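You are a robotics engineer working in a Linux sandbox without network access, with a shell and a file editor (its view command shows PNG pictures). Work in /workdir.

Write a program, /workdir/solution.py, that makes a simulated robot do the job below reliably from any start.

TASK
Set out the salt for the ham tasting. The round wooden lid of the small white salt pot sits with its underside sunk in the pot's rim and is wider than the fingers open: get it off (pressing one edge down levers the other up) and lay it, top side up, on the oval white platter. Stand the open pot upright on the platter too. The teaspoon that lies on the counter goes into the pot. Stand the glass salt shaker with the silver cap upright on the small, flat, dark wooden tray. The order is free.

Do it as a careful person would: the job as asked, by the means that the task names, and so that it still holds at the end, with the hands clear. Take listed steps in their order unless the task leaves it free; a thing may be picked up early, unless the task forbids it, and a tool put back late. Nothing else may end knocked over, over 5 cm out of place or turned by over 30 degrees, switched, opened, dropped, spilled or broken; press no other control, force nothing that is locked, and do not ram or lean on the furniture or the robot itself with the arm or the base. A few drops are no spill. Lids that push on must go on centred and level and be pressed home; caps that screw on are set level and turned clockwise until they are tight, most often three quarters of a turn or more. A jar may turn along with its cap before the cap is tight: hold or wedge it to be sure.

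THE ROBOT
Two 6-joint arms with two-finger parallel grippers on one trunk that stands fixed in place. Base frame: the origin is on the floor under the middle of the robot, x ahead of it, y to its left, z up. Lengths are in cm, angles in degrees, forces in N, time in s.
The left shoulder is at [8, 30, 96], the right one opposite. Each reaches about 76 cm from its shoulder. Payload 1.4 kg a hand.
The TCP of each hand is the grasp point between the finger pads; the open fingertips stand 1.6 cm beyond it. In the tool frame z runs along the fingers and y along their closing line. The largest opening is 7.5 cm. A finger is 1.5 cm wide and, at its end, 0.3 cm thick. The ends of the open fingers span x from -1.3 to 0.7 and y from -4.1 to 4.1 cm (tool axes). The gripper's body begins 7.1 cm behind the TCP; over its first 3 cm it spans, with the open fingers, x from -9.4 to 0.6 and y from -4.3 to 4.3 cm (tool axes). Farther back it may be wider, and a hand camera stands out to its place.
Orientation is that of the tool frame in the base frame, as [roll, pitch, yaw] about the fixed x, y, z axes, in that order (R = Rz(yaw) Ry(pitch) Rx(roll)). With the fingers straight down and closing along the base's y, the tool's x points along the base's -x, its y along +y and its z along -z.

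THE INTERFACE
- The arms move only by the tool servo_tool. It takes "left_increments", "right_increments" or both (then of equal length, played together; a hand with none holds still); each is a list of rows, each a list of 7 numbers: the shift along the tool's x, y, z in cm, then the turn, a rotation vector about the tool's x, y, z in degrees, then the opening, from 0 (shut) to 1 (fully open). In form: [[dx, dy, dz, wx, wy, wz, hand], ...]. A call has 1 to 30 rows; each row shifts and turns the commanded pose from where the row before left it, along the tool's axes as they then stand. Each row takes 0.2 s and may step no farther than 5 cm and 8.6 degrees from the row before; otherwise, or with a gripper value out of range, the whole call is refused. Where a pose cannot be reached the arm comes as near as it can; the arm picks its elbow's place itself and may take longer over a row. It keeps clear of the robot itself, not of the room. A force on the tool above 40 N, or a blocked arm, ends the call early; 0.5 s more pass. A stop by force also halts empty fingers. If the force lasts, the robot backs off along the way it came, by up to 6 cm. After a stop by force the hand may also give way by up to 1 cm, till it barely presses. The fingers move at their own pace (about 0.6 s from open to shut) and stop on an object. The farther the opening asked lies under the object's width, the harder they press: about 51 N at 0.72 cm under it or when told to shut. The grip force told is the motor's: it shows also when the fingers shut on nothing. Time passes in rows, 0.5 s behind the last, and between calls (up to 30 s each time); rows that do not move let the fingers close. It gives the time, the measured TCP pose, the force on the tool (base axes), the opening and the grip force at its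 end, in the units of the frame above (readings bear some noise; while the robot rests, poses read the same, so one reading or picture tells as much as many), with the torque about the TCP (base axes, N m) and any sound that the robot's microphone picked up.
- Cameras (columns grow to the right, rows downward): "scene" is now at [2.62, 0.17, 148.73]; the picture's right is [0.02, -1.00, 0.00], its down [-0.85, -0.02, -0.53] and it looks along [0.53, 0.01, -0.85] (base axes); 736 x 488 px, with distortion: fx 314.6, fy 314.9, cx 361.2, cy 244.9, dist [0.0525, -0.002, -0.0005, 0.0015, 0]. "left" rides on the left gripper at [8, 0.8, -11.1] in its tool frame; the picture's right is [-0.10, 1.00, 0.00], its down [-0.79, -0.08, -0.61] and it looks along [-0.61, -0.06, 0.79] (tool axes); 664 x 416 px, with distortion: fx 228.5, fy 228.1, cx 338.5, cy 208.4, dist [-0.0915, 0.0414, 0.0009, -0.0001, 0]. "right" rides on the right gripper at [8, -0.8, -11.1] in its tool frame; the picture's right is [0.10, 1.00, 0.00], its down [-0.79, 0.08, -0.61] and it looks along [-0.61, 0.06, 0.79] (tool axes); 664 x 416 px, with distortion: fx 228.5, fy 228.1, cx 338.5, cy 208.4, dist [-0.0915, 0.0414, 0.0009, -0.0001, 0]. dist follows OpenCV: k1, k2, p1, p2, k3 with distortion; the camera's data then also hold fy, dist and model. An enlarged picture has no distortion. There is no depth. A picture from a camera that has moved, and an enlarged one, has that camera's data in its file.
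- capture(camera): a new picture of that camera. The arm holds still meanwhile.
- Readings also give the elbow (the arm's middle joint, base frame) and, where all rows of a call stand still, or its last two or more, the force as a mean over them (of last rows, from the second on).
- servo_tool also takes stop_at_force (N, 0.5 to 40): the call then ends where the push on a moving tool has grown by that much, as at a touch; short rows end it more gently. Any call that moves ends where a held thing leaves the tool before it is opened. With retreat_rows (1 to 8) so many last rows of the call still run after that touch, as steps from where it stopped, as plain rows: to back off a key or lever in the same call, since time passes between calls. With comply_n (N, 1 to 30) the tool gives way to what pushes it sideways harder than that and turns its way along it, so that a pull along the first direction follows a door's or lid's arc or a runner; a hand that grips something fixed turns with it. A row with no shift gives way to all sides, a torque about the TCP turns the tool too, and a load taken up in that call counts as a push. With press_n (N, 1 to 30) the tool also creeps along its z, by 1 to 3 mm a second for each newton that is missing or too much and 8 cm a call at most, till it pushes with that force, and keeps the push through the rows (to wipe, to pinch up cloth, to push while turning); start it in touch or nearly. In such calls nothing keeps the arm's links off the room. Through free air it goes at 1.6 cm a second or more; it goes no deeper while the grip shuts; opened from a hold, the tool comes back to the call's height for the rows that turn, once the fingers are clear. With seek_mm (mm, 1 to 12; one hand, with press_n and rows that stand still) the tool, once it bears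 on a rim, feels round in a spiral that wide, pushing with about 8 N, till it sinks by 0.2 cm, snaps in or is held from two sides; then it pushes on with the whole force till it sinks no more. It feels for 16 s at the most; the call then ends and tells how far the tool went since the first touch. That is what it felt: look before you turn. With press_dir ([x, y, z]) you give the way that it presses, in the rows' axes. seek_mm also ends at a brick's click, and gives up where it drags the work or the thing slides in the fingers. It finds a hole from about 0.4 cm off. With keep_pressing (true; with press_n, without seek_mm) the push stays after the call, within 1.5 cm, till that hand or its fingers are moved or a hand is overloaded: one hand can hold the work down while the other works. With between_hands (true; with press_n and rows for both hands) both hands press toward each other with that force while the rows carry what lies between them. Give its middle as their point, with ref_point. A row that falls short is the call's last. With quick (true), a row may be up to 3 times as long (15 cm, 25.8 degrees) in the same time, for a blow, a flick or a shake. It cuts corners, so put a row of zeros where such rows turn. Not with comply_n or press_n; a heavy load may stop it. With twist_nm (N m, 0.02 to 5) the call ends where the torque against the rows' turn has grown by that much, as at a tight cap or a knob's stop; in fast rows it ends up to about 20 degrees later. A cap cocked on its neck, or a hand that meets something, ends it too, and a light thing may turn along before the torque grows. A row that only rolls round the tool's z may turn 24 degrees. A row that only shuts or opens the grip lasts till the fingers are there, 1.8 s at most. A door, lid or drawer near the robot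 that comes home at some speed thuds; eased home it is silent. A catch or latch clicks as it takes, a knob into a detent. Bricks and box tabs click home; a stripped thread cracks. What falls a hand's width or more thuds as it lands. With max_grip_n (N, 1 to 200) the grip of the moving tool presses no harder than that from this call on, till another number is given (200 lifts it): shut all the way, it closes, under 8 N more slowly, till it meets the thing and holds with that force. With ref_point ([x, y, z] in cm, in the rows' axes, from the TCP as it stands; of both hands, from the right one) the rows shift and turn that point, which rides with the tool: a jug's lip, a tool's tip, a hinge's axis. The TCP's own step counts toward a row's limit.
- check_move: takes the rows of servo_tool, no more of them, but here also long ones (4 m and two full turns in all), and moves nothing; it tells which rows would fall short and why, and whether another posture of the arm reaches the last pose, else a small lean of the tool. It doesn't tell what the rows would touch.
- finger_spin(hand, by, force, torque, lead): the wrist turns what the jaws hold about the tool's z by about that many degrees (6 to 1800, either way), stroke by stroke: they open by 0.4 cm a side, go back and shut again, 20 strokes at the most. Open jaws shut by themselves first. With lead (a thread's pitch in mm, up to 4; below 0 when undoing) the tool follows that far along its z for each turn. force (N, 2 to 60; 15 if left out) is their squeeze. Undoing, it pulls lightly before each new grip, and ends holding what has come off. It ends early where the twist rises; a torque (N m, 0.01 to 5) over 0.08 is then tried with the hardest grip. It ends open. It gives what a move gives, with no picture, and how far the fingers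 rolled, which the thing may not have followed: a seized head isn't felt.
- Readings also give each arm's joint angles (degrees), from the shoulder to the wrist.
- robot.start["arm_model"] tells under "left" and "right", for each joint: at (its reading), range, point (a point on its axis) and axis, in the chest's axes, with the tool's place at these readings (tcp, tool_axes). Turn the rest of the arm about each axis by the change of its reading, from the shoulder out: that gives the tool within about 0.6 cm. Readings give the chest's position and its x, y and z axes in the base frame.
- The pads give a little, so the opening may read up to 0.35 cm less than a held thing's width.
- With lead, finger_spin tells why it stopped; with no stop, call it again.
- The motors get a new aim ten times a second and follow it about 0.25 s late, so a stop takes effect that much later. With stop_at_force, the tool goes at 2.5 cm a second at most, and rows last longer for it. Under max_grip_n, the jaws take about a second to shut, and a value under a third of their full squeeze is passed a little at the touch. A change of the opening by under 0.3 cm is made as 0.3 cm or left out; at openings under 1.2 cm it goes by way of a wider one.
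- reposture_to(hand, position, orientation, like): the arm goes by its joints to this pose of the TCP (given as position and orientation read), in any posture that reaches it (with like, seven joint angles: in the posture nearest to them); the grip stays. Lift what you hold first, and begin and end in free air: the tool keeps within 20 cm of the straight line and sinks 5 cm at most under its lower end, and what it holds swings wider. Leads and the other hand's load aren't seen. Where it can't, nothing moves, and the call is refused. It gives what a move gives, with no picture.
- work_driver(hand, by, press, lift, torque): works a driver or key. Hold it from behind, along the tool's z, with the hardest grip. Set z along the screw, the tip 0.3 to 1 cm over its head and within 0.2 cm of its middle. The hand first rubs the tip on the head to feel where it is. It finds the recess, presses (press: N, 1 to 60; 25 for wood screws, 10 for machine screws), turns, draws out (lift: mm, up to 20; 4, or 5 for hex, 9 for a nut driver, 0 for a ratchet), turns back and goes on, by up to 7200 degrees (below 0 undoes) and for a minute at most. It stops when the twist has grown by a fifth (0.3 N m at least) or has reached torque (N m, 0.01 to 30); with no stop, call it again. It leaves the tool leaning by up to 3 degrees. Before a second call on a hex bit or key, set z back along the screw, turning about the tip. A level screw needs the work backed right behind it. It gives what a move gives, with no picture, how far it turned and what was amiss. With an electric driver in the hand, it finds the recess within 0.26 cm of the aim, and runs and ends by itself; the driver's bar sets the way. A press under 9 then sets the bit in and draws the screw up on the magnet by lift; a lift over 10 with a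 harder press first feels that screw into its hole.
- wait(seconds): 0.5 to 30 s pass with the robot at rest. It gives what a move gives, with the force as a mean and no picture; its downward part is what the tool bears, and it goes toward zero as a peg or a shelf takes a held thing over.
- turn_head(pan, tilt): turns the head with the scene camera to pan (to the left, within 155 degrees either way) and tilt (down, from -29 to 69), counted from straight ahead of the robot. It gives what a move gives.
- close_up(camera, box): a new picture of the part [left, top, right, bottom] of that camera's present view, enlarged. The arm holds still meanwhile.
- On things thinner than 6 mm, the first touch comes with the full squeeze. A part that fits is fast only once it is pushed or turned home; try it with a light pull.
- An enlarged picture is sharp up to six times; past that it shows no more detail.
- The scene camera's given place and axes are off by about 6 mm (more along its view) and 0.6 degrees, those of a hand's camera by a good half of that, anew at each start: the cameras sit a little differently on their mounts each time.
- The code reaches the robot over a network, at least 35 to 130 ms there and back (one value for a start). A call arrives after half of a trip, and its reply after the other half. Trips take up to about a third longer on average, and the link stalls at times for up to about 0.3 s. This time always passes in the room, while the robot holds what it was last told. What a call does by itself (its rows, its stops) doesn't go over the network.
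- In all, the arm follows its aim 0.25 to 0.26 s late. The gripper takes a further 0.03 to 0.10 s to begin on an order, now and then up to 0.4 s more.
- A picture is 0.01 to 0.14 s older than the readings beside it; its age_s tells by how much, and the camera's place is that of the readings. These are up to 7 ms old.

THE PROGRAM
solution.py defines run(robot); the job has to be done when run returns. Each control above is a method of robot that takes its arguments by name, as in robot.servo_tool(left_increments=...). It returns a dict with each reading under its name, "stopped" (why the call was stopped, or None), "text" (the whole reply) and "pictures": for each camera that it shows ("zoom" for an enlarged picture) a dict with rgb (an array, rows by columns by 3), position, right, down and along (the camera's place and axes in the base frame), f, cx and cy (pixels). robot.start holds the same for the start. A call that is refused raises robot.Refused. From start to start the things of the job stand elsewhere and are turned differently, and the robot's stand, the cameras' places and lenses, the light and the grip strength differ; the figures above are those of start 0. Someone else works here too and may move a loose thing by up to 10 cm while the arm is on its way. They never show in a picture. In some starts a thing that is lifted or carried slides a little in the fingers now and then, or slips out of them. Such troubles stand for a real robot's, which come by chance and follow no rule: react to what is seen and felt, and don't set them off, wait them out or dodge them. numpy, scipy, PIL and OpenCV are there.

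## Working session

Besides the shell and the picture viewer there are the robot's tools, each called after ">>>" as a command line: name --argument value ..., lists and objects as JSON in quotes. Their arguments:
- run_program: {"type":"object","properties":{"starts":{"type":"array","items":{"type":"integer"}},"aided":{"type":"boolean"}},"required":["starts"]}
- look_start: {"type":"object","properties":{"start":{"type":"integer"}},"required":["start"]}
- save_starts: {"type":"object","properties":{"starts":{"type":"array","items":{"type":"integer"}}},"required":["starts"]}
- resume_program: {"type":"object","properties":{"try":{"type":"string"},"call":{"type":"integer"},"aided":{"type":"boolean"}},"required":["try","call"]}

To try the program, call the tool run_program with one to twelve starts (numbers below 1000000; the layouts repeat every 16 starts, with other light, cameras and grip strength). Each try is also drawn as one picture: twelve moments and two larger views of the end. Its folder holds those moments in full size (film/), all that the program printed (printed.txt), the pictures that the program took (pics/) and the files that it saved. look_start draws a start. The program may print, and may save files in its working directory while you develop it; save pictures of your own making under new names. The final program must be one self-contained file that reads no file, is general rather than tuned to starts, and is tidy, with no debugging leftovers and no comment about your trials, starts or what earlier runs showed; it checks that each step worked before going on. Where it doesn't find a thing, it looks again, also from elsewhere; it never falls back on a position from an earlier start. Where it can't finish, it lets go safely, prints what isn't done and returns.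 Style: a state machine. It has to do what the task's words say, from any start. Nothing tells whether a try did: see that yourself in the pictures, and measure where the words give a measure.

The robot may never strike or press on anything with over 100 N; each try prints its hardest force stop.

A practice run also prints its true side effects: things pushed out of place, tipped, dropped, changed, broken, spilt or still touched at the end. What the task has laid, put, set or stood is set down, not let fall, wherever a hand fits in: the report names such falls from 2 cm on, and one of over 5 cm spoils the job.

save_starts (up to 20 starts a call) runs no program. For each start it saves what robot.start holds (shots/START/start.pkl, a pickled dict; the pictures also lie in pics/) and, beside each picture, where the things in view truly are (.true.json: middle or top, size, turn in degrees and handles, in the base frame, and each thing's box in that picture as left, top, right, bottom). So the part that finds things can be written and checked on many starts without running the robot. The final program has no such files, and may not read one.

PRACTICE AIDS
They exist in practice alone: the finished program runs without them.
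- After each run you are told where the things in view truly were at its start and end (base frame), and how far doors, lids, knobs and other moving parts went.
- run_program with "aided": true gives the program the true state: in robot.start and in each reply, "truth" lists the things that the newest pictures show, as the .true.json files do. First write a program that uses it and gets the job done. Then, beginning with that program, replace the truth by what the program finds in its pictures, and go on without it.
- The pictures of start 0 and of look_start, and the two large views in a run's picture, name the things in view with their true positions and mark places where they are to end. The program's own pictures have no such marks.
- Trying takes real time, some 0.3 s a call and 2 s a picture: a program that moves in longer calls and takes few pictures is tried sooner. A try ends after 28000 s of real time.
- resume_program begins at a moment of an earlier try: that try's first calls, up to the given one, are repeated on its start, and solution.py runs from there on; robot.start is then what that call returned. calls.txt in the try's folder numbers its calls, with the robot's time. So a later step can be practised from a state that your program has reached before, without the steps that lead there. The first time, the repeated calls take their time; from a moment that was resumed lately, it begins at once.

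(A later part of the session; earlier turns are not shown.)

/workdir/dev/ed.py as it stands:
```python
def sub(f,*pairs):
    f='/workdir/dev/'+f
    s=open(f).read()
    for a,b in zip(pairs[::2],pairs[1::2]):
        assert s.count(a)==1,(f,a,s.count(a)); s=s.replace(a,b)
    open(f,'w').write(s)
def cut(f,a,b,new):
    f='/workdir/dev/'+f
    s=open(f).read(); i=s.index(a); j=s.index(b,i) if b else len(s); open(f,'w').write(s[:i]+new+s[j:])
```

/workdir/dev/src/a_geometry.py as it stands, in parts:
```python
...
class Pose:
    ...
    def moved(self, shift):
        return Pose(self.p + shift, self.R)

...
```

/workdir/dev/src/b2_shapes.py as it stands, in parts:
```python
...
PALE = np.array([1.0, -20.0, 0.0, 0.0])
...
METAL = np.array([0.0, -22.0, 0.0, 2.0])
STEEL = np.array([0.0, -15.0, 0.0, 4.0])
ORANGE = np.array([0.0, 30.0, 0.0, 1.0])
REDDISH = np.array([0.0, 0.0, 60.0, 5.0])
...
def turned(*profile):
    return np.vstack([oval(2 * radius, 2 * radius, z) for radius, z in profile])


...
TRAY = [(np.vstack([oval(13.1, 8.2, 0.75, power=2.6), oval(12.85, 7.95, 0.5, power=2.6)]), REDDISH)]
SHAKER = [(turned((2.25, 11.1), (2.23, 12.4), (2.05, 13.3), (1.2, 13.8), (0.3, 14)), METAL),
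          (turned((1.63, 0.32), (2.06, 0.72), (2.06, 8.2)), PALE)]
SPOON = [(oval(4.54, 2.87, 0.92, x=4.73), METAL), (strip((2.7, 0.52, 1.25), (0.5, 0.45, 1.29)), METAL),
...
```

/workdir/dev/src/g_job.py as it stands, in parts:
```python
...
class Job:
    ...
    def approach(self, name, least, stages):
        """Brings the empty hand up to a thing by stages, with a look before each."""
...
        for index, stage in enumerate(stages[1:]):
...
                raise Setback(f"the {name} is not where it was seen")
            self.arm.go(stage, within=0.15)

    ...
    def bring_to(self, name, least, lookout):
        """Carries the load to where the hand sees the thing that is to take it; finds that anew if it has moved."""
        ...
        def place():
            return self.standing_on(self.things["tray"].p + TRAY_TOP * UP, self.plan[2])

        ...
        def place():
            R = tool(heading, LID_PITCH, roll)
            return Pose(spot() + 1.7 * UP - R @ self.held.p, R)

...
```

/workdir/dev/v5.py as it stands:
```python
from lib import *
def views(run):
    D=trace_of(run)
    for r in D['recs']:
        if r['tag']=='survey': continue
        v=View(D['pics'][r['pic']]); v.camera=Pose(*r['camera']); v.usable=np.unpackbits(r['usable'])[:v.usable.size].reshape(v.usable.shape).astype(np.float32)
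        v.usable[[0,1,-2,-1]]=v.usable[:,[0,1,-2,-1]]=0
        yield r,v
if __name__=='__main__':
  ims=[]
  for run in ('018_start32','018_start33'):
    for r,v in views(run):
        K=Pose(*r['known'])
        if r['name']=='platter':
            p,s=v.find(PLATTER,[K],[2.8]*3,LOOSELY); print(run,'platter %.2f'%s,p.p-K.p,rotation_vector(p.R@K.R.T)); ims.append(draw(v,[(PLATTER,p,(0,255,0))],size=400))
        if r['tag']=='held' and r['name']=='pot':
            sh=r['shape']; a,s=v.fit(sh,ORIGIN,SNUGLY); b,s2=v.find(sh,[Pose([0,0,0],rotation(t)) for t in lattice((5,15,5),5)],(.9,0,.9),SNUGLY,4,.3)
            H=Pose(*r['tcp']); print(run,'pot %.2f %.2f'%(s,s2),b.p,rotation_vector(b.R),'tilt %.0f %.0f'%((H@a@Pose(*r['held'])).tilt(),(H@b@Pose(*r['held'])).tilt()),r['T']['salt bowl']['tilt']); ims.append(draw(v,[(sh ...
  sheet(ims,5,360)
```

```bash
cd /workdir/dev; cat src/e_plan.py src/f_head.py
```

```text
# ---------------------------------------------------------------- choosing grasps

TRAY_TOP, WELL, SALT_LEVEL = 0.9, 0.6, 2.0
LID_GAP, HOOK_PITCH, LID_PITCH, LEAVE_PITCH = 4.0, 25.0, 15.0, 40.0
LID_OFF_MIDDLE, POT_OFF_MIDDLE = (7.5, 0.0), (5.5, 1.5)
SPOON_GAP, SPOON_GRIP = 3.0, -1.2
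POT_GAP, WALL_LEAN = 3.6, 8.0


def posts_of(things, *without):
    """Upright cylinders (x, y, radius, top) that cover the things."""
    sizes = {"pot": (6.3, 6.0), "lid": (6.3, 1.8), "shaker": (2.4, 14.0), "tray": (6.0, TRAY_TOP)}
    posts = []
    for name, pose in things.items():
        if name in without:
            continue
        if name == "platter":
            posts += [(x, y, 1.8, z) for x, y, z in pose @ oval(32.6, 21.4, 2.7, count=32)]
            posts += [(x, y, 9.0, z) for x, y, z in pose @ [[-5.5, 0, 1.3], [5.5, 0, 1.3]]]
        elif name == "spoon":
            if "pot" in without and spoon_in_pot(things):
                continue
            posts += [(x, y, 1.2, z + 0.3) for x, y, z in pose @ [[x, 0, 1] for x in (-6, -3, 0, 3, 6)]]
        else:
            posts.append((*pose.p[:2], sizes[name][0], pose.p[2] + sizes[name][1]))
    return posts


def ease(hand, poses, gap, posts, ample=12):
    """1 where the arm has ample room at all the poses, 0 and less where it has none."""
    room = min(joint_room(hand, pose) for pose in poses) / ample
    if room <= 0:
        return room
    return min(1.0, room, min(clearance(hand, pose, gap, posts, touching=True) for pose in poses) / 3)


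def best(options):
    """Of options (ease, cost, choice) the one with the best merit, as (merit, choice)."""
    return max(((room - cost, choice) for room, cost, choice in options if room > 0.15),
               key=lambda option: option[0], default=(-np.inf, None))


def lid_pose(middle, heading, pitch, roll, radius, height, gap=LID_GAP):
    """The hand on its side, with its lower fingertip at this radius and height from the middle."""
    R = tool(heading, pitch, roll)
    return Pose(middle - radius * level(heading) + height * UP - R @ [0, -np.sign(roll) * gap / 2, TIP], R)


def rim_pose(foot, heading, pitch, side):
    """The hand astride the pot's wall on its left (side 1) or right (side -1)."""
    return Pose(foot, spin(2, heading)) @ Pose([0.5, 5.45 * side, 3.8], spin(0, -WALL_LEAN * side) @ tool(0, pitch))


def platter_spot(platter, end, offset):
    """A place in the platter's well, offset toward its left (end 1) or right (end -1) end and toward the robot."""
    return platter @ (np.sign(platter.R[1, 0]) * np.array([end * offset[0], offset[1], 0])) + WELL * UP


def plan_shaker(things):
    shaker, spot, posts = things["shaker"].p, things["tray"].p + TRAY_TOP * UP, posts_of(things, "shaker")

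    def options():
        for hand, pitch in itertools.product(SIDE, (30, 36, 42, 48)):
            def at(foot, back):
                for turn in (0, 20, -20, 40, -40, 60, -60):
                    pose = Pose(foot + 8 * UP, tool(outward(hand, foot) + turn, pitch))
                    yield ease(hand, [pose, pose.backed(back), pose.moved(4 * UP)], FULL_GAP, posts), abs(turn) / 200, pose
            (taking, grasp), (setting, place) = best(at(shaker, 9)), best(at(spot, 8))
            yield 1, 2 - taking - setting + abs(pitch - 42) / 100, (hand, grasp, place)
    return best(options())


def plan_pot(things, spot):
    foot, posts = things["pot"].p, posts_of(things, "pot")
    handle = things["spoon"] @ [-7, 0, 0] - foot if spoon_in_pot(things) else None

    def options():
        for hand, pitch, side in itertools.product(SIDE, (32, 36, 41, 47, 55), (1, -1)):
            def at(point, taking):
                for turn in (0, 20, -20, 40, -40):
                    heading = outward(hand, point) + turn
                    pose = rim_pose(point, heading, pitch, side)
                    room = ease(hand, [pose, pose.moved(4 * UP), pose.backed(8)], POT_GAP, posts)
                    if taking and handle is not None:
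                        room = min(room, (abs(wrap(bearing(handle) - heading - 105 * side)) - 50) / 35)
                    yield room, abs(turn) / 200, pose
            (taking, grasp), (setting, place) = best(at(foot, True)), best(at(spot, False))
            yield 1, 2 - taking - setting + abs(pitch - 50) / 100, (hand, grasp, place)
    return best(options())


def plan_lid(things):
    foot, posts = things["pot"].p, posts_of(things, "pot", "lid")

    def options():
        for end in (1, -1):
            spot = platter_spot(things["platter"], end, LID_OFF_MIDDLE)
            later = plan_pot(dict(things, lid=Pose(spot)), platter_spot(things["platter"], -end, POT_OFF_MIDDLE))[0]
            for hand, roll in itertools.product(SIDE, (90, -90)):
                def hooks():
                    for turn in (0, 15, -15, 30, -30, 45, -45):
                        heading = outward(hand, foot) + turn
                        poses = [lid_pose(foot, heading, pitch, roll, radius, height) for pitch, radius, height in
                                 ((HOOK_PITCH, 11, 7), (HOOK_PITCH, 6, 4.5), (LID_PITCH, 3, 7))]
                        yield ease(hand, poses, LID_GAP, posts), abs(turn) / 200 + abs(heading) / 400, heading

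                def lays():
                    for turn in (0, 15, -15, 30, -30):
                        heading = outward(hand, spot) + turn
                        poses = [lid_pose(spot, heading, pitch, roll, radius, height) for pitch, radius, height in
                                 ((LID_PITCH, 3, 7), (LEAVE_PITCH, 5, 3), (LEAVE_PITCH, 12, 7))]
                        others = posts_of(things, "platter", "lid")
                        yield ease(hand, poses, LID_GAP, others), abs(turn) / 200 + abs(heading) / 400, heading
                (taking, hook), (setting, lay) = best(hooks()), best(lays())
                yield 1, 2 - taking - setting - max(later, -3) / 2, (hand, roll, hook, lay, end)
    return best(options())


def spoon_dipped(foot, heading, dip, roll):
    """The spoon with its bowl on the salt, pointing along the heading, and its handle over the rim."""
    R = spin(2, heading) @ spin(1, dip) @ spin(0, roll)
    return Pose(foot + 2.6 * level(heading) + SALT_LEVEL * UP - R @ [7, 0, 0.8], R)


def spoon_leaning(foot, heading, reach):
    """The spoon at rest on the pot's rim, with its tip so far beyond the pot's middle."""
    R = spin(2, heading) @ spin(1, math.degrees(math.atan2(4.4, reach + 5.5)))
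    return Pose(foot + reach * level(heading) + 1.6 * UP - R @ [7, 0, 0.8], R)


def spoon_in_pot(things):
    return {"spoon", "pot"} <= set(things) and np.linalg.norm((things["spoon"] @ [4.7, 0, 0.9] - things["pot"].p)[:2]) < 4.8


def plan_spoon(things):
    """The fingers must close nearly level, or the flat handle rolls over between them."""
    spoon, foot = things["spoon"], things["pot"].p
    posts, others = posts_of(things, "spoon", "tray"), posts_of(things, "spoon", "pot")
    pot = [(*foot[:2], 6.0, foot[2] + POT_HEIGHT)]

    def grasps():
        for hand, way, pitch, lean in itertools.product(SIDE, (0, 180), range(45, 130, 10), (0, 5, -5, 10, -10, 14, -14)):
            R = spin(2, way) @ spin(0, lean) @ tool(0, pitch)
            grasp = spoon @ Pose([SPOON_GRIP, 0, 0.35] - TIP * R[:, 2] + 0.6 * abs(R[2, 0]) * UP, R)
            room = ease(hand, [grasp, grasp.moved(1.5 * UP)], SPOON_GAP, posts, 7)
            if room > 0.15:
                room = min(room, clearance(hand, within_reach(hand, grasp.backed(6)), SPOON_GAP, posts) / 3)
                yield room, (lean / 16) ** 2 + abs(pitch - 85) / 200, hand, grasp

    def dips(hand, grasp):
        grip, twist = spoon.inverse() @ grasp, joints_at(hand, grasp)[0][5]
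        for choice in itertools.product(range(0, 360, 20), (38, 50), (0, 20, -20)):
            pose = spoon_dipped(foot, *choice) @ grip
            room = ease(hand, [pose, pose.moved(3 * UP)], SPOON_GAP, others)
            if room > 0.15:
                room = min(room, clearance(hand, pose, SPOON_GAP, pot, fingers=False) / 2)
                sideways = abs(math.sin(math.radians(choice[0] - outward(hand, foot))))
                turn = abs(joints_at(hand, pose)[0][5] - twist)
                yield room, turn / 600 + sideways / 8 + (choice[1] - 38 + abs(choice[2])) / 100, choice

    def options():
        for room, cost, hand, grasp in sorted(grasps(), key=lambda grasp: grasp[1] - grasp[0])[:25]:
            setting, dip = best(dips(hand, grasp))
            if dip:
                yield room, cost + 1 - setting, (hand, grasp, dip)
    return best(options())


def lid_on_pot(things):
    return {"lid", "pot"} <= set(things) and np.linalg.norm(things["lid"].p - things["pot"].p - LID_SEAT * UP) < 1.5


def on_platter(things, name, share):
    if name not in things or "platter" not in things:
        return False
    x, y, _ = things["platter"].inverse() @ things[name].p
    return math.hypot(x / 18, y / 12.4) < share


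def pot_spot(things):
    end = -1 if things["lid"].p[1] > things["platter"].p[1] else 1
    return platter_spot(things["platter"], end, POT_OFF_MIDDLE)


def plan_pot_move(things):
    return plan_pot(things, pot_spot(things))


def undone(things):
    """What is still to do, by the name of the thing to move."""
    done = {"shaker": {"shaker", "tray"} <= set(things) and np.linalg.norm((things["shaker"].p - things["tray"].p)[:2]) < 2.5,
            "lid": on_platter(things, "lid", 0.65) and not lid_on_pot(things),
            "spoon": spoon_in_pot(things),
            "pot": on_platter(things, "pot", 0.6)}
    words = {"shaker": "the shaker is not on the tray", "lid": "the lid is not on the platter",
             "spoon": "the spoon is not in the pot", "pot": "the pot is not on the platter"}
    return {name: words[name] for name in words if not done[name]}


def ready_for(name, things):
    """Whether all that the step needs has been found and the steps before it are done."""
    needed = {"shaker": {"tray"}, "lid": {"pot", "platter"}, "spoon": {"pot"}, "pot": {"lid", "platter"}}[name]
    return needed | {name} <= set(things) and (name == "shaker" or lid_on_pot(things) == (name == "lid"))


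# ---------------------------------------------------------------- finding the things from the head

STANDING, LYING = [1, 1, 1, 0, 0, 0], [1, 1, 0.7, 0, 0, 10]
SURE = 0.85


def scan(view, shape, middle, before, step, turns=(0,)):
    """The best fit near the earlier pose or, failing that, anywhere on the counter around the middle."""
    freedom = LYING if len(turns) > 1 else STANDING
    fits = [view.find(shape, [before], (1.5, 1.5, 0), freedom, 2)] if before else []
    if not fits or fits[0][1] < SURE:
        tiles = [Pose(middle + [x, y, 0], spin(2, turn)) for x in (-12, 12) for y in (-36, -12, 12, 36) for turn in turns]
        starts = view.search(shape, tiles, lattice((12, 12, 0), step), 0.75 * step, 6, whole=True)
        fits += [view.fit(shape, view.fit(shape, start, freedom)[0], freedom) for start in starts]
    return max(fits, key=lambda fit: fit[1], default=(None, 0.0))


def slid_to(view, pose, height):
    """The pose moved along its line of sight to the height."""
    ray = pose.p - view.camera.p
    return Pose(view.camera.p + ray * (height - view.camera.p[2]) / ray[2], pose.R)


class Survey:
    """The things in one picture from the head. What has been found is left out of the search for the rest."""

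    def __init__(self, view, middle, before):
        self.view, self.middle, self.before, self.things = view, middle, before, {}
        self.look_for("platter", PLATTER, 0.5, 1.5, range(0, 180, 20))
        self.look_for("shaker", SHAKER, 0.5, 0.6)
        if not self.find_open_pot() and self.look_for("pot", CLOSED_POT, 0.6, 0.8):
            self.things["lid"] = self.things["pot"].moved(LID_SEAT * UP)
        else:
            self.look_for("lid", LID, 0.55, 0.8)
        self.look_for("spoon", SPOON, 0.75, 0.65, range(0, 360, 10))
        if "platter" in self.things:
            view.keep_wood(self.things["platter"] @ oval(44, 33, 0))
            self.look_for("tray", TRAY, 0.58, 0.6, range(0, 180, 15))

    def look_for(self, name, shape, least, step, turns=(0,)):
        return self.note(name, shape, *scan(self.view, shape, self.middle, self.before.get(name), step, turns), least)

    def note(self, name, shape, pose, share, least):
        trace_head(name, self.view, shape, pose, share, least)
        if share < least:
            return False
        if name != "platter":
            self.view.hide(shape, pose, 2)
        self.things[name] = slid_to(self.view, pose, COUNTER)
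        if name != "platter" and on_platter(self.things, name, 0.9):
            self.things[name] = slid_to(self.view, pose, COUNTER + WELL)
        return True

    def find_open_pot(self):
        fits = []
        for x, y in itertools.product((-18, -6, 6, 18), (-36, -12, 12, 36)):
            tile = Pose(self.middle + [x, y, 0])
            shape = open_pot(self.view.camera.p - tile.p)
            for start in self.view.search(shape, [tile], lattice((6, 12, 0), 0.7), 0.5, 1, whole=True):
                fits.append(self.view.fit(open_pot(self.view.camera.p - start.p), start, STANDING))
        pose, share = max(fits, key=lambda fit: fit[1])
        shape = open_pot(self.view.camera.p - pose.p)
        if share < 0.5 or self.view.fit(CLOSED_POT, pose, STANDING)[1] > share:
            trace_head("open", self.view, shape, pose, share, 2)
            return False
        leaning = [spoon_leaning(pose.p, heading, reach) for heading in range(0, 360, 8) for reach in (1.5, 3.5)]
        spoon, fit = self.view.find(STEEL_SPOON, leaning, (1.5, 1.5, 0), [0.6, 0.6, 0.4, 4, 4, 5], 10, 0.35)
        self.note("pot", shape, pose, share, 0.5)
        trace_head("dipped", self.view, STEEL_SPOON, spoon, fit, 0.6)
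        if fit > 0.6:
            self.things["spoon"] = spoon.moved(self.things["pot"].p - pose.p)
        return True


class Head:
    def __init__(self, robot):
        self.robot, self.pan, self.wide = robot, None, None

    def turn(self, pan):
        if self.pan is None or abs(pan - self.pan) > 6:
            self.robot.turn_head(pan=float(pan), tilt=48)
            self.pan, self.wide = pan, View(self.robot.capture(camera="scene")["pictures"]["scene"], 100)

    def enlarge(self, point, reach):
        """A picture of what lies within the reach before and behind the point, and half as much again aside."""
        size = np.array(self.wide.rgb.shape[1::-1])
        half = np.minimum(np.array([1.5, 1]) * reach * self.wide.scale(point), size / 2)
        corner = np.clip(self.wide.project(point) - half, 0, size - 2 * half)
        box = [int(value) for value in (*corner, *(corner + 2 * half))]
        return View(self.robot.close_up(camera="scene", box=box)["pictures"]["zoom"], 100)

    def find_platter(self):
        for pan in (0, -30, 30):
            self.turn(pan)
            pose, share = scan(self.wide, PLATTER, 62 * level(pan) + COUNTER * UP, None, 1.5, range(0, 180, 20))
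            if share > 0.55:
                return slid_to(self.wide, pose, COUNTER)
        return None

    def survey(self, before, wanted=THINGS):
        """Finds the things anew; for a wanted one that is missing it looks farther to both sides."""
        platter, things = before.get("platter") or self.find_platter(), {}
        for aside, reach in ((0, 28), (16, 24), (-16, 24)) if platter else ():
            middle = platter.p + [-12, aside - 8, 0]
            self.turn(bearing(middle))
            things = {**Survey(self.enlarge(middle, reach), middle, before).things, **things}
            if set(wanted) <= set(things):
                break
        return things
```

```bash
cd /workdir/dev; cat src/g_job.py
```

```text
# ---------------------------------------------------------------- the job

SNUGLY = [0.4, 0.2, 0.4, 3, 5, 3]
GRIP_WIDTHS = {"shaker": (3.6, 5.0), "lid": (0.8, 2.2), "spoon": (0.08, 1.3), "pot": (0.2, 1.8)}
OPENINGS = {"shaker": FULL_GAP, "lid": LID_GAP, "spoon": SPOON_GAP, "pot": POT_GAP}
TRIES = 5


class Job:
    """The state machine: every state is a method that returns the next one."""

    def __init__(self, robot):
        self.robot = robot
        self.arms = {hand: Arm(robot, hand) for hand in SIDE}
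        self.head = Head(robot)
        self.things = {}
        self.tries = dict.fromkeys(OPENINGS, 0)
        self.task = self.arm = self.plan = self.holding = self.held = self.taken_at = None

    def run(self):
        fallbacks = {self.raise_hands: self.survey, self.put_back: self.set_down, self.set_down: self.withdraw,
                     self.withdraw: self.park, self.park: self.survey, self.survey: self.report}
        state = self.raise_hands
        while state:
            try:
                state = state()
            except (Setback, self.robot.Refused) as trouble:
                print(f"{state.__name__}: {trouble}")
                trace("setback", self.task, None, None, None, 0, None, self)
                state = fallbacks.get(state, self.put_back)

    # ------------------------------------------------------------ shared moves

    def shape(self, name, eye):
        if name == "pot":
            return CLOSED_POT if lid_on_pot(self.things) else open_pot(eye)
        return {"lid": LID, "shaker": SHAKER, "spoon": STEEL_SPOON if self.holding else SPOON, "tray": TRAY,
                "platter": PLATTER}[name]

    def posts(self, *without):
        return posts_of(self.things, self.holding, *without)

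    def sight(self, name, least, doubt=0.45):
        """Looks at a thing from the hand and takes the arm's bearings from it; tells whether it was there."""
        view, known = self.arm.look(), self.things[name]
        if self.holding:
            self.check_load(view)
        if name == "tray":
            view.keep_wood(known @ oval(17, 12, 0))
        shape = self.shape(name, known.inverse() @ view.camera.p)
        seen, share = view.find_known(shape, known, doubt)
        trace("sight", name, view, shape, seen, share, known, self)
        if share >= least:
            self.arm.align(seen, known)
        return share >= least

    def approach(self, name, least, stages):
        """Brings the empty hand up to a thing by stages, with a look before each."""
        self.arm.travel(stages[0], self.posts(), OPENINGS[self.task])
        for index, stage in enumerate(stages[1:]):
            if not self.sight(name, least, 0.35 if index else 1.0):
                raise Setback(f"the {name} is not where it was seen")
            self.arm.go(stage, within=0.15)

    def take(self, pose=None):
        """Shuts the fingers on the thing, which has this pose, and lifts it."""
        self.arm.grip(0)
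        self.holding, self.taken_at = self.task, self.arm.reading
        self.held = self.arm.pose.inverse() @ (pose or self.things[self.task])
        if self.task == "lid":
            self.held.p[1] = -0.8 * np.sign(self.held.R[1, 2])
        self.check_grip()
        self.arm.lift(2.0)
        self.check_load(self.arm.look())

    def check_grip(self):
        narrowest, widest = GRIP_WIDTHS[self.holding]
        if not narrowest < self.arm.gap < widest:
            raise Setback(f"the {self.holding} is not in the fingers")

    def load(self):
        """The shape of what the hand holds, in the tool frame."""
        return [(self.held @ points, tint) for points, tint in self.shape(self.holding, np.zeros(3))]

    def check_load(self, view):
        """Sees how the load sits in the fingers, and leaves it out of the view."""
        self.check_grip()
        camera, view.camera = view.camera, self.arm.pose.inverse() @ view.camera
        slid, share = view.fit(self.load(), ORIGIN, SNUGLY)
        if share < 0.8 and self.holding != "lid":
            turns = [Pose([0, 0, 0], rotation(turn)) for turn in lattice((5, 15, 5), 5)]
            other, better = view.find(self.load(), turns, (0.9, 0, 0.9), SNUGLY, 4, 0.3)
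            if better > share + 0.15:
                slid, share = other, better
        trace("held", self.holding, view, self.load(), slid, share, ORIGIN, self)
        if share > 0.45:
            self.held = slid @ self.held
        view.hide(self.load(), ORIGIN)
        view.camera = camera

    def carry(self, goal):
        points = np.vstack([points[::3] for points, _ in self.load()])
        self.arm.carry(goal, self.posts(), points, 1.0 if self.holding == "pot" else 1.8)
        self.check_grip()

    def bring_to(self, name, least, lookout):
        """Carries the load to where the hand sees the thing that is to take it; finds that anew if it has moved."""
        self.carry(lookout())
        if not self.sight(name, least):
            self.carry(Pose(self.taken_at.p - self.arm.offset + 3 * UP, self.taken_at.R))
            found = self.head.survey(self.things, [name])
            if name not in found:
                raise Setback(f"the {name} is not to be seen")
            self.things[name] = found[name]
            self.carry(lookout())
            self.sight(name, least)

    def standing_on(self, spot, planned):
        """The hand's pose, near the planned one, with which the load stands upright on the spot."""
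        hand = self.arm.hand
        R = spin(2, outward(hand, spot) - outward(hand, (planned @ self.held).p)) @ planned.R
        axis = np.cross(R @ self.held.R[:, 2], UP)
        for share in (1, 0.7, 0.4, 0):
            righted = rotation(share * np.degrees(axis)) @ R
            pose = Pose(spot - righted @ self.held.p, righted)
            if ease(hand, [pose, pose.moved(5 * UP)], self.arm.gap, self.posts("tray", "spoon")) > 0.15:
                break
        return pose

    def let_go(self):
        self.arm.grip(OPENINGS[self.task])
        if self.holding:
            self.things[self.holding], self.holding = self.arm.pose @ self.held, None

    # ------------------------------------------------------------ states

    def raise_hands(self):
        for hand, arm in self.arms.items():
            clear = [min(arm.aim.p[0], 28) - 2, arm.aim.p[1], COUNTER + 18]
            arm.follow([Pose(clear, tool(outward(hand, arm.aim.p) / 2, 60))], 3, 6)
            arm.park([])
            arm.look()
        return self.survey

    def park(self):
        self.arm.park(self.posts())
        return self.survey

    def survey(self):
        """Looks over the counter and picks the next thing to do."""
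        self.things = self.head.survey(self.things)
        trace("survey", None, None, None, None, 0, None, self)
        steps = {"shaker": (plan_shaker, self.take_shaker), "lid": (plan_lid, self.take_lid),
                 "spoon": (plan_spoon, self.take_spoon), "pot": (plan_pot_move, self.take_pot)}
        for name in undone(self.things):
            if self.tries[name] < TRIES and ready_for(name, self.things):
                planner, state = steps[name]
                self.plan = planner(self.things)[1]
                if self.plan:
                    self.task, self.arm = name, self.arms[self.plan[0]]
                    self.tries[name] += 1
                    return state
        return self.report

    def report(self):
        left = undone(self.things).values()
        print("Not done: " + "; ".join(left) if left else "The salt is set out.")

    def take_shaker(self):
        grasp = self.plan[1]
        self.approach("shaker", 0.4, [grasp.backed(9), grasp.backed(4), grasp])
        self.take()
        return self.stand_shaker

    def stand_shaker(self):
        def place():
            return self.standing_on(self.things["tray"].p + TRAY_TOP * UP, self.plan[2])

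        self.bring_to("tray", 0.45, lambda: place().moved(2.2 * UP - 4 * level(bearing(place().R[:, 2]))))
        if not self.arm.lower(place(), 1.8):
            raise Setback("nothing bears the shaker")
        self.arm.shift(0.4 * UP)
        return self.withdraw

    def take_lid(self):
        """Slides the lower fingertip up the pot's wall, levers the lid's near edge up and grips it."""
        _, roll, heading, _, _ = self.plan
        foot, ahead = self.things["pot"].p, level(heading)

        def at(radius, height, pitch=HOOK_PITCH, gap=LID_GAP):
            return lid_pose(foot, heading, pitch, roll, radius, height, gap)

        self.approach("pot", 0.6, [at(11, 7), at(8.2, 5.2), at(7.0, 4.9)])
        self.arm.follow([at(5.5, 4.9)], 0.4)
        self.arm.follow([at(5.5, 7.3)], 0.25)
        self.arm.follow([at(2.6, 7.3)], 0.35)
        self.arm.follow([at(2.6, 7.6, LID_PITCH)], 0.35, 2.5)
        self.take(Pose(foot + 0.6 * ahead + 7.3 * UP, spin(2, heading) @ spin(1, LID_PITCH)))
        return self.lay_lid

    def lay_lid(self):
        """Sets the lid's far edge down, then eases the near one down the withdrawing finger."""
        _, roll, _, heading, end = self.plan

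        def spot():
            return platter_spot(self.things["platter"], end, LID_OFF_MIDDLE)

        def place():
            R = tool(heading, LID_PITCH, roll)
            return Pose(spot() + 1.7 * UP - R @ self.held.p, R)

        self.bring_to("platter", 0.45, lambda: place().moved(4 * UP - 5 * level(heading)))
        self.arm.lower(place(), 0.5)
        self.arm.grip(LID_GAP)
        self.holding, middle = None, spot()
        for pitch, radius, height in ((30, 4.4, 1.0), (LEAVE_PITCH, 5.4, 0.4), (LEAVE_PITCH, 7.6, 1.0), (LEAVE_PITCH, 12, 7)):
            self.arm.follow([lid_pose(middle, heading, pitch, roll, radius, height)], 0.4 if radius < 10 else 1.0, 2.5)
        self.things["lid"] = Pose(middle)
        return self.park

    def take_spoon(self):
        grasp = self.plan[1]
        self.approach("spoon", 0.55, [grasp.backed(6), grasp.moved(2.8 * UP), grasp.moved(2.6 * UP)])
        self.arm.lower(grasp, 1.8, 0.7)
        self.arm.shift(0.5 * UP)
        self.take()
        return self.dip_spoon

    def dip_spoon(self):
        dip = self.plan[2]

        def place():
            return spoon_dipped(self.things["pot"].p, *dip) @ self.held.inverse()

        self.bring_to("pot", 0.45, lambda: place().moved(6 * UP + 3 * level(dip[0])))
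        self.arm.lower(place(), 0.6, 0.4)
        return self.withdraw

    def take_pot(self):
        grasp = self.plan[1]
        self.approach("pot", 0.5, [grasp.backed(9).moved(UP), grasp.backed(6).moved(2 * UP), grasp.moved(4.6 * UP)])
        self.arm.go(grasp.moved(2.2 * UP), 0.7, 0.3)
        self.arm.go(grasp, 0.5, 0.3)
        self.take()
        return self.stand_pot

    def stand_pot(self):
        def place():
            return self.standing_on(pot_spot(self.things), self.plan[2])

        self.bring_to("platter", 0.45, lambda: place().moved(4 * UP - 8 * level(bearing(place().R[:, 2]))))
        self.carry(place().moved(3 * UP))
        if not self.arm.lower(place(), 2.0, 1.3):
            raise Setback("nothing bears the pot")
        return self.withdraw

    def put_back(self):
        """After a setback, returns a thing that is still held to where it was taken."""
        if not self.holding or self.arm.gap < GRIP_WIDTHS[self.holding][0]:
            return self.withdraw
        origin = Pose(self.taken_at.p - self.arm.offset, self.taken_at.R @ self.arm.skew.T)
        self.carry(origin.moved(2.6 * UP))
        self.arm.lower(origin, 1.5)
        return self.withdraw

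    def set_down(self):
        """Lowers a thing that cannot be put back until something bears it."""
        if self.arm.gap > GRIP_WIDTHS[self.holding][0]:
            self.arm.lower(self.arm.pose.moved(-2.6 * UP), 15)
        return self.withdraw

    def withdraw(self):
        """Opens the fingers and takes them off the thing."""
        self.let_go()
        ahead = self.arm.aim.R[:, 2]
        clear = self.arm.aim.moved({"lid": -5 * level(bearing(ahead)), "pot": 4.6 * UP}.get(self.task, -3 * ahead))
        self.arm.follow([clear, clear.backed(6 if self.task == "shaker" else 4)], 1.0)
        return self.park


def run(robot):
    Job(robot).run()
```

```bash
cd /workdir/dev; cat h3.py; cat v7.py; python h3.py 2>&1 | tail -40 | cut -c1-200
```

```text
from lib import *
import time
R=['012_start8','012_start9']+['013_start%d'%s for s in (17,18,19,20,21,22,23,26)]
S=[(r,data(r)['pics']['all'],data(r)['truth']) for r in R]
D=trace_of('015_start8'); S+=[('015',D['pics'][r['pic']],r['T']) for r in D['recs'] if r['tag']=='survey'][1:]
ims=[]
for r,p,T in S:
    HT.clear(); t=time.time(); v=View(p); th=Survey(v,things_of(T)['platter'].p+[-12,-8,0],{}).things
    print(r,'%.0fs'%(time.time()-t),head_line(th,T,HT)); ims.append(head_image(v,HT))
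sheet(ims[-6:],3,600)
for r in R:
    v=View(data(r)['pics']['scene']); print('%.2f'%scan(v,PLATTER,62*level(0)+90*UP,None,1.5,range(0,180,20))[1],end=' ')
from lib import *
import v5,time,os,copy
rng=np.random.default_rng(0); res={}
alt={'shaker':[[(SHAKER[0][0],a),(SHAKER[1][0],b)] for a,b in ((METAL,PALE),(WHITE,WHITE.copy()),(STEEL,PALE),(STEEL,np.array([4.,-20,0,0])))]}
for run in sorted(os.path.basename(os.path.dirname(f)) for a in sys.argv[2:] for f in glob.glob(f'../runs/{a}*/trace.pkl')):
    last=None; done=set()
    for r,v in v5.views(run):
        key=(r['tag'],r['name'],r['held'] is None)
        if r['tag']=='sight' and r['name'] in sys.argv[1].split(',') and (key,key==last) not in done and r['share']>.22:
            done.add((key,key==last)); K=Pose(*r['known']); doubt=.45 if r['held'] is not None else 1 if key!=last else .35
            if r['name']=='tray': v.keep_wood(K@oval(17,12,0))
            for i,sh in enumerate(alt.get(r['name'],[r['shape']])):
                p,s=v.find_known(sh,K,doubt); f=v.find_known(sh,K.moved(rng.uniform(7,10)*level(rng.uniform(0,360))),doubt)
                res.setdefault((r['name'],doubt,i),[]).append((s,f[1] if np.linalg.norm(f[0].p-p.p)>1.5 else 0,np.linalg.norm(p.p-r['seen'][0])))
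        last=key
for k,a in sorted(res.items()): a=np.array(a); print(k,'true',np.sort(a[:,0])[:5],'false',np.sort(a[:,1])[-4:],'moved',np.sort(a[:,2])[-2:])
012_start8 10s plat 1.00 shak 0.95 open 0.37- pot 0.88 spoo 0.99 tray 0.85 | err 0.7 0.4 0.4 1.0 0.8/1 1.0
012_start9 10s plat 0.98 shak 0.91 open 0.34- pot 0.93 spoo 0.98 tray 0.84 | err 0.3 0.8 0.5 0.2 0.4/1 0.2
013_start17 9s plat 1.00 shak 0.95 open 0.41- pot 0.94 spoo 0.99 tray 0.84 | err 1.5 1.0 0.8 1.2 1.1/-1 1.2
013_start18 9s plat 0.96 shak 0.79 open 0.40- pot 0.92 spoo 0.99 tray 0.82 | err 0.8 1.1 1.0 0.4 0.7/1 0.4
013_start19 9s plat 0.93 shak 0.67 open 0.44- pot 0.88 spoo 1.00 tray 0.74 | err 1.2 1.3 1.5 1.1 1.0/-0 1.1
013_start20 8s plat 1.00 shak 0.85 open 0.43- pot 0.92 spoo 0.99 tray 0.78 | err 0.8 0.5 0.5 0.7 0.5/-0 0.7
013_start21 8s plat 0.96 shak 0.90 open 0.37- pot 0.98 spoo 0.99 tray 0.90 | err 0.6 1.0 1.1 0.8 0.8/0 0.8
013_start22 9s plat 0.99 shak 0.96 open 0.38- pot 0.93 spoo 0.98 tray 0.71 | err 0.1 0.4 0.6 0.2 0.2/1 0.2
013_start23 8s plat 0.94 shak 0.80 open 0.39- pot 0.90 spoo 1.00 tray 0.95 | err 0.5 0.4 0.3 0.5 0.5/1 0.5
013_start26 8s plat 0.96 shak 0.89 open 0.48- pot 0.84 spoo 0.99 tray 0.96 | err 1.3 0.9 0.6 1.4 1.3/0 1.4
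015 9s plat 1.00 shak 0.64 open 0.38- pot 0.87 spoo 0.99 tray 0.86 | err 0.8 0.4 0.8 1.0 0.8/1 1.0
015 9s plat 1.00 shak 0.64 pot 0.88 dipp 0.59- lid 0.92 spoo 0.99 tray 0.84 | err 0.8 0.4 0.8 0.7 0.8/1 1.0
015 9s plat 1.00 shak 0.62 pot 0.88 dipp 0.79 lid 0.94 spoo 0.43- tray 0.82 | err 0.8 0.4 0.8 0.8 0.9/1 1.0
015 9s plat 0.92 shak 0.64 pot 0.76 dipp 0.77 lid 0.98 spoo 0.42- tray 0.76 | err 0.8 0.4 0.8 0.8 1.3/4 0.7
0.96 0.95 0.97 0.94 0.91 0.96 0.91 0.96 0.91 0.97 
```

```bash
cd /workdir/dev; python - <<'E'
from ed import *
sub('src/b2_shapes.py',"(0.3, 14)), METAL),\n          (turned((1.63, 0.32), (2.06, 0.72), (2.06, 8.2)), PALE)]","(0.3, 14)), STEEL),\n          (turned((1.63, 0.32), (2.06, 0.72), (2.06, 8.2)), GLASS)]",
"ORANGE = np","GLASS = np.array([4.0, -20.0, 0.0, 0.0])\nORANGE = np")
sub('src/g_job.py','self.approach("shaker", 0.4,','self.approach("shaker", 0.52,','self.bring_to("tray", 0.45','self.bring_to("tray", 0.6',
'self.approach("pot", 0.6,','self.approach("pot", 0.66,','self.bring_to("platter", 0.45, lambda: place().moved(4 * UP - 5','self.bring_to("platter", 0.55, lambda: place().moved(4 * UP - 5',
'self.approach("spoon", 0.55','self.approach("spoon", 0.65','self.bring_to("pot", 0.45','self.bring_to("pot", 0.58','self.approach("pot", 0.5,','self.approach("pot", 0.62,',
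'self.bring_to("platter", 0.45','self.bring_to("platter", 0.55')
E
python h3.py 2>&1 | tail -40 | cut -c1-200
```

```text
012_start8 8s plat 1.00 shak 0.92 open 0.37- pot 0.88 spoo 0.99 tray 0.86 | err 0.7 0.4 0.4 1.0 0.8/1 1.0
012_start9 8s plat 0.98 shak 0.98 open 0.34- pot 0.93 spoo 0.98 tray 0.84 | err 0.3 0.8 0.5 0.2 0.4/1 0.2
013_start17 8s plat 1.00 shak 0.97 open 0.41- pot 0.94 spoo 0.99 tray 0.84 | err 1.5 1.0 0.8 1.2 1.1/-1 1.2
013_start18 9s plat 0.96 shak 0.86 open 0.40- pot 0.92 spoo 0.99 tray 0.82 | err 0.8 1.1 1.0 0.4 0.7/1 0.4
013_start19 9s plat 0.93 shak 0.76 open 0.44- pot 0.88 spoo 1.00 tray 0.74 | err 1.2 1.3 1.5 1.1 1.0/-0 1.1
013_start20 8s plat 1.00 shak 0.91 open 0.43- pot 0.92 spoo 0.99 tray 0.78 | err 0.8 0.5 0.5 0.7 0.5/-0 0.7
013_start21 8s plat 0.96 shak 0.91 open 0.37- pot 0.98 spoo 0.99 tray 0.90 | err 0.6 1.0 1.1 0.8 0.8/0 0.8
013_start22 8s plat 0.99 shak 0.99 open 0.38- pot 0.93 spoo 0.98 tray 0.71 | err 0.1 0.4 0.6 0.2 0.2/1 0.2
013_start23 8s plat 0.94 shak 0.84 open 0.39- pot 0.90 spoo 1.00 tray 0.95 | err 0.5 0.4 0.3 0.5 0.5/1 0.5
013_start26 9s plat 0.96 shak 0.95 open 0.48- pot 0.84 spoo 0.99 tray 0.96 | err 1.3 0.9 0.7 1.4 1.3/0 1.4
015 9s plat 1.00 shak 0.79 open 0.38- pot 0.87 spoo 0.99 tray 0.86 | err 0.8 0.4 0.8 1.0 0.8/1 1.0
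015 9s plat 1.00 shak 0.82 pot 0.88 dipp 0.59- lid 0.92 spoo 0.99 tray 0.84 | err 0.8 0.4 0.8 0.7 0.8/1 1.0
015 9s plat 1.00 shak 0.79 pot 0.88 dipp 0.79 lid 0.94 spoo 0.43- tray 0.82 | err 0.8 0.4 0.8 0.8 0.9/1 1.0
015 9s plat 0.92 shak 0.83 pot 0.76 dipp 0.77 lid 0.98 spoo 0.42- tray 0.76 | err 0.8 0.4 0.8 0.8 1.3/4 0.7
0.96 0.95 0.97 0.94 0.91 0.96 0.91 0.96 0.91 0.97 
```

```bash
cd /workdir/dev; cat bundle.py; cat ../solution.py
```

```text
from lib import *
RUNS=['012_start8','012_start9']+['013_start%d'%s for s in (17,18,19,20,21,22,23,26)]
def sd(v,shape,pose,pts,part):
    out=np.zeros(len(pts))
    for k,(P,_) in enumerate(shape):
        m=part==k
        if not m.any(): continue
        uv=v.project(pose@P); h=uv[cv2.convexHull(uv.astype(np.float32),returnPoints=False)[:,0]]
        e=np.roll(h,-1,0)-h; L=np.linalg.norm(e,axis=1); ok=L>1e-3; n=(e[ok,::-1]*[1,-1])/L[ok,None]
        out[m]=(((pts[m,None]-h[ok])*n).sum(-1)).max(1)
    return out
def bundle(make,x0,sig,obs,iters=6,reach=(7,5,4,3,3,3,3,3),verbose=True):
    """obs: dicts v,pose0,pose,free,arg"""
    x=np.array(x0,float); x0=x.copy(); sig=np.array(sig,float)*np.ones(len(x))
    for it in range(iters):
        A=np.eye(len(x)); b=-(x-x0)/sig; rs=[]; keep=[]
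        for o in obs:
            v=o['v']; s=make(x,o.get('arg')); p=o['pose']; fr=np.array(o['free'],float)
            if len(v.outline(s,p)[0])<15: keep.append(None); continue
            R=reach[it]*o.get('k',1)
            P,N,off,c=v.edges(s,p,R); uv=v.project(p@P)
            d=np.stack([np.abs(sd(v,s,p,uv,np.full(len(uv),k))) for k in range(len(s))]); part=d.argmin(0)
            pts=uv+N*off[:,None]; r=sd(v,s,p,pts,part)
            Jx=np.column_stack([(sd(v,make(x+.02*sig*e,o.get('arg')),p,pts,part)-r)/.02 for e in np.eye(len(x))])
            pl=lambda d:Pose(p.p+d[:3],rotation(d[3:])@p.R)
            Jp=np.column_stack([(sd(v,s,pl(.01*fr*e),pts,part)-r)/.01 for e in np.eye(6)])
            past=np.r_[p.p-o['pose0'].p,rotation_vector(p.R@o['pose0'].R.T)]/np.maximum(fr,1e-6)*(fr>0)
            w=.2*c*(c>.3)/(1+(r/(R/2.5))**2)**2/o.get('k',1)**2
            Hpp=Jp.T@(Jp*w[:,None])+np.eye(6); Hxp=Jx.T@(Jp*w[:,None]); gp=-Jp.T@(w*r)-past
            K=Hxp@np.linalg.inv(Hpp); A+=Jx.T@(Jx*w[:,None])-K@Hxp.T; b+=-Jx.T@(w*r)-K@gp
            keep.append((Hpp,Hxp,gp,fr)); rs.append(np.median(np.abs(r))); o['res']=rs[-1]
        dx=np.linalg.solve(A,b); x=x+dx*sig
        for o,k in zip(obs,keep):
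            if k is None: continue
            d=np.linalg.solve(k[0],k[2]-k[1].T@dx)*k[3]; o['pose']=Pose(o['pose'].p+d[:3],rotation(d[3:])@o['pose'].R)
        if verbose and it in(0,iters-1): print(it,'med res %.2f'%np.median(rs),x)
    return x
_cal={}
def hview(r,P,n):
    h=P[n]['hand']
    if (r,h) not in _cal:
        f=[]
        for m in('park_'+h,'h_tray','h_platter','h_shaker'):
            if m in P and P[m]['hand']==h:
                v=View(P[m]); T=Pose(*P[m]['tcp']); v.camera=T.inverse()@v.camera; v.hide(PALM,Pose([0,0,0])); s=fingers(P[m]['gap'])
                f.append(v.fit(s,v.search(s,Pose([0,0,0]),grid(.9,.15,.9),.15)[0],[.4,.4,.4,0,0,0])[0].p)
        _cal[r,h]=np.median(f,0)
    v=View(P[n]); T=Pose(*P[n]['tcp']); v.camera=v.camera.moved(-T.R@_cal[r,h]); v.hide(PALM+fingers(P[n]['gap']),T); v.tcp=T
    return v
def collect(name,shape,pics,skip=()):
    obs=[]
    for r in RUNS:
        D=data(r); P=D['pics']
        for n in pics:
            if n not in P or (r[-2:],n) in skip: continue
            hand=n[:2]=='h_'; v=hview(r,P,n) if hand else View(P[n]); v.rgb=v.rgb.astype(np.uint8)
            p0=tpose(D['truth'][name]); free=[1.5,1.5,1.5,4,4,4] if hand else [1,1,.8,.5,.5,1]
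            c=[v.fit(shape,p,free) for p in v.search(shape,p0,grid(2.8,.4,2.4) if hand else grid(2.4,.3,.9),.3,5 if hand else 2)]
            p,q=max(c,key=lambda e:e[1])
            obs.append(dict(v=v,pose0=p0,pose=p,free=free,name=r[-2:]+' '+n,q=q,hand=hand,k=1 if hand else 1.5))
    return obs
def report(obs,shape,show=True,step=1,size=260,cols=6,out='/tmp/a.png'):
    for o in obs:
        p=o['pose']; _,_,off,c=o['v'].edges(shape,p,4); q=np.mean((abs(off)<1.6)&(c>.4)); o['q']=q
        if o['hand'] and show:
            E=p@o['pose0'].inverse(); T=o['v'].tcp; true=E.inverse()@T
            print('%-14s q%.2f obj'%(o['name'],q),p.p-o['pose0'].p,' tcp err',true.p-T.p,'rot(tool)',T.R.T@rotation_vector(E.R.T))
    print('scene q',np.array([o['q'] for o in obs if not o['hand']]))
    sheet([draw(o['v'],[(shape,o['pose'],(0,255,0))],size=size) for o in obs[::step]],cols,size,out)
import sys; sys.path.insert(0,'/workdir/dev')
import lib
run=lib.debug_run
```

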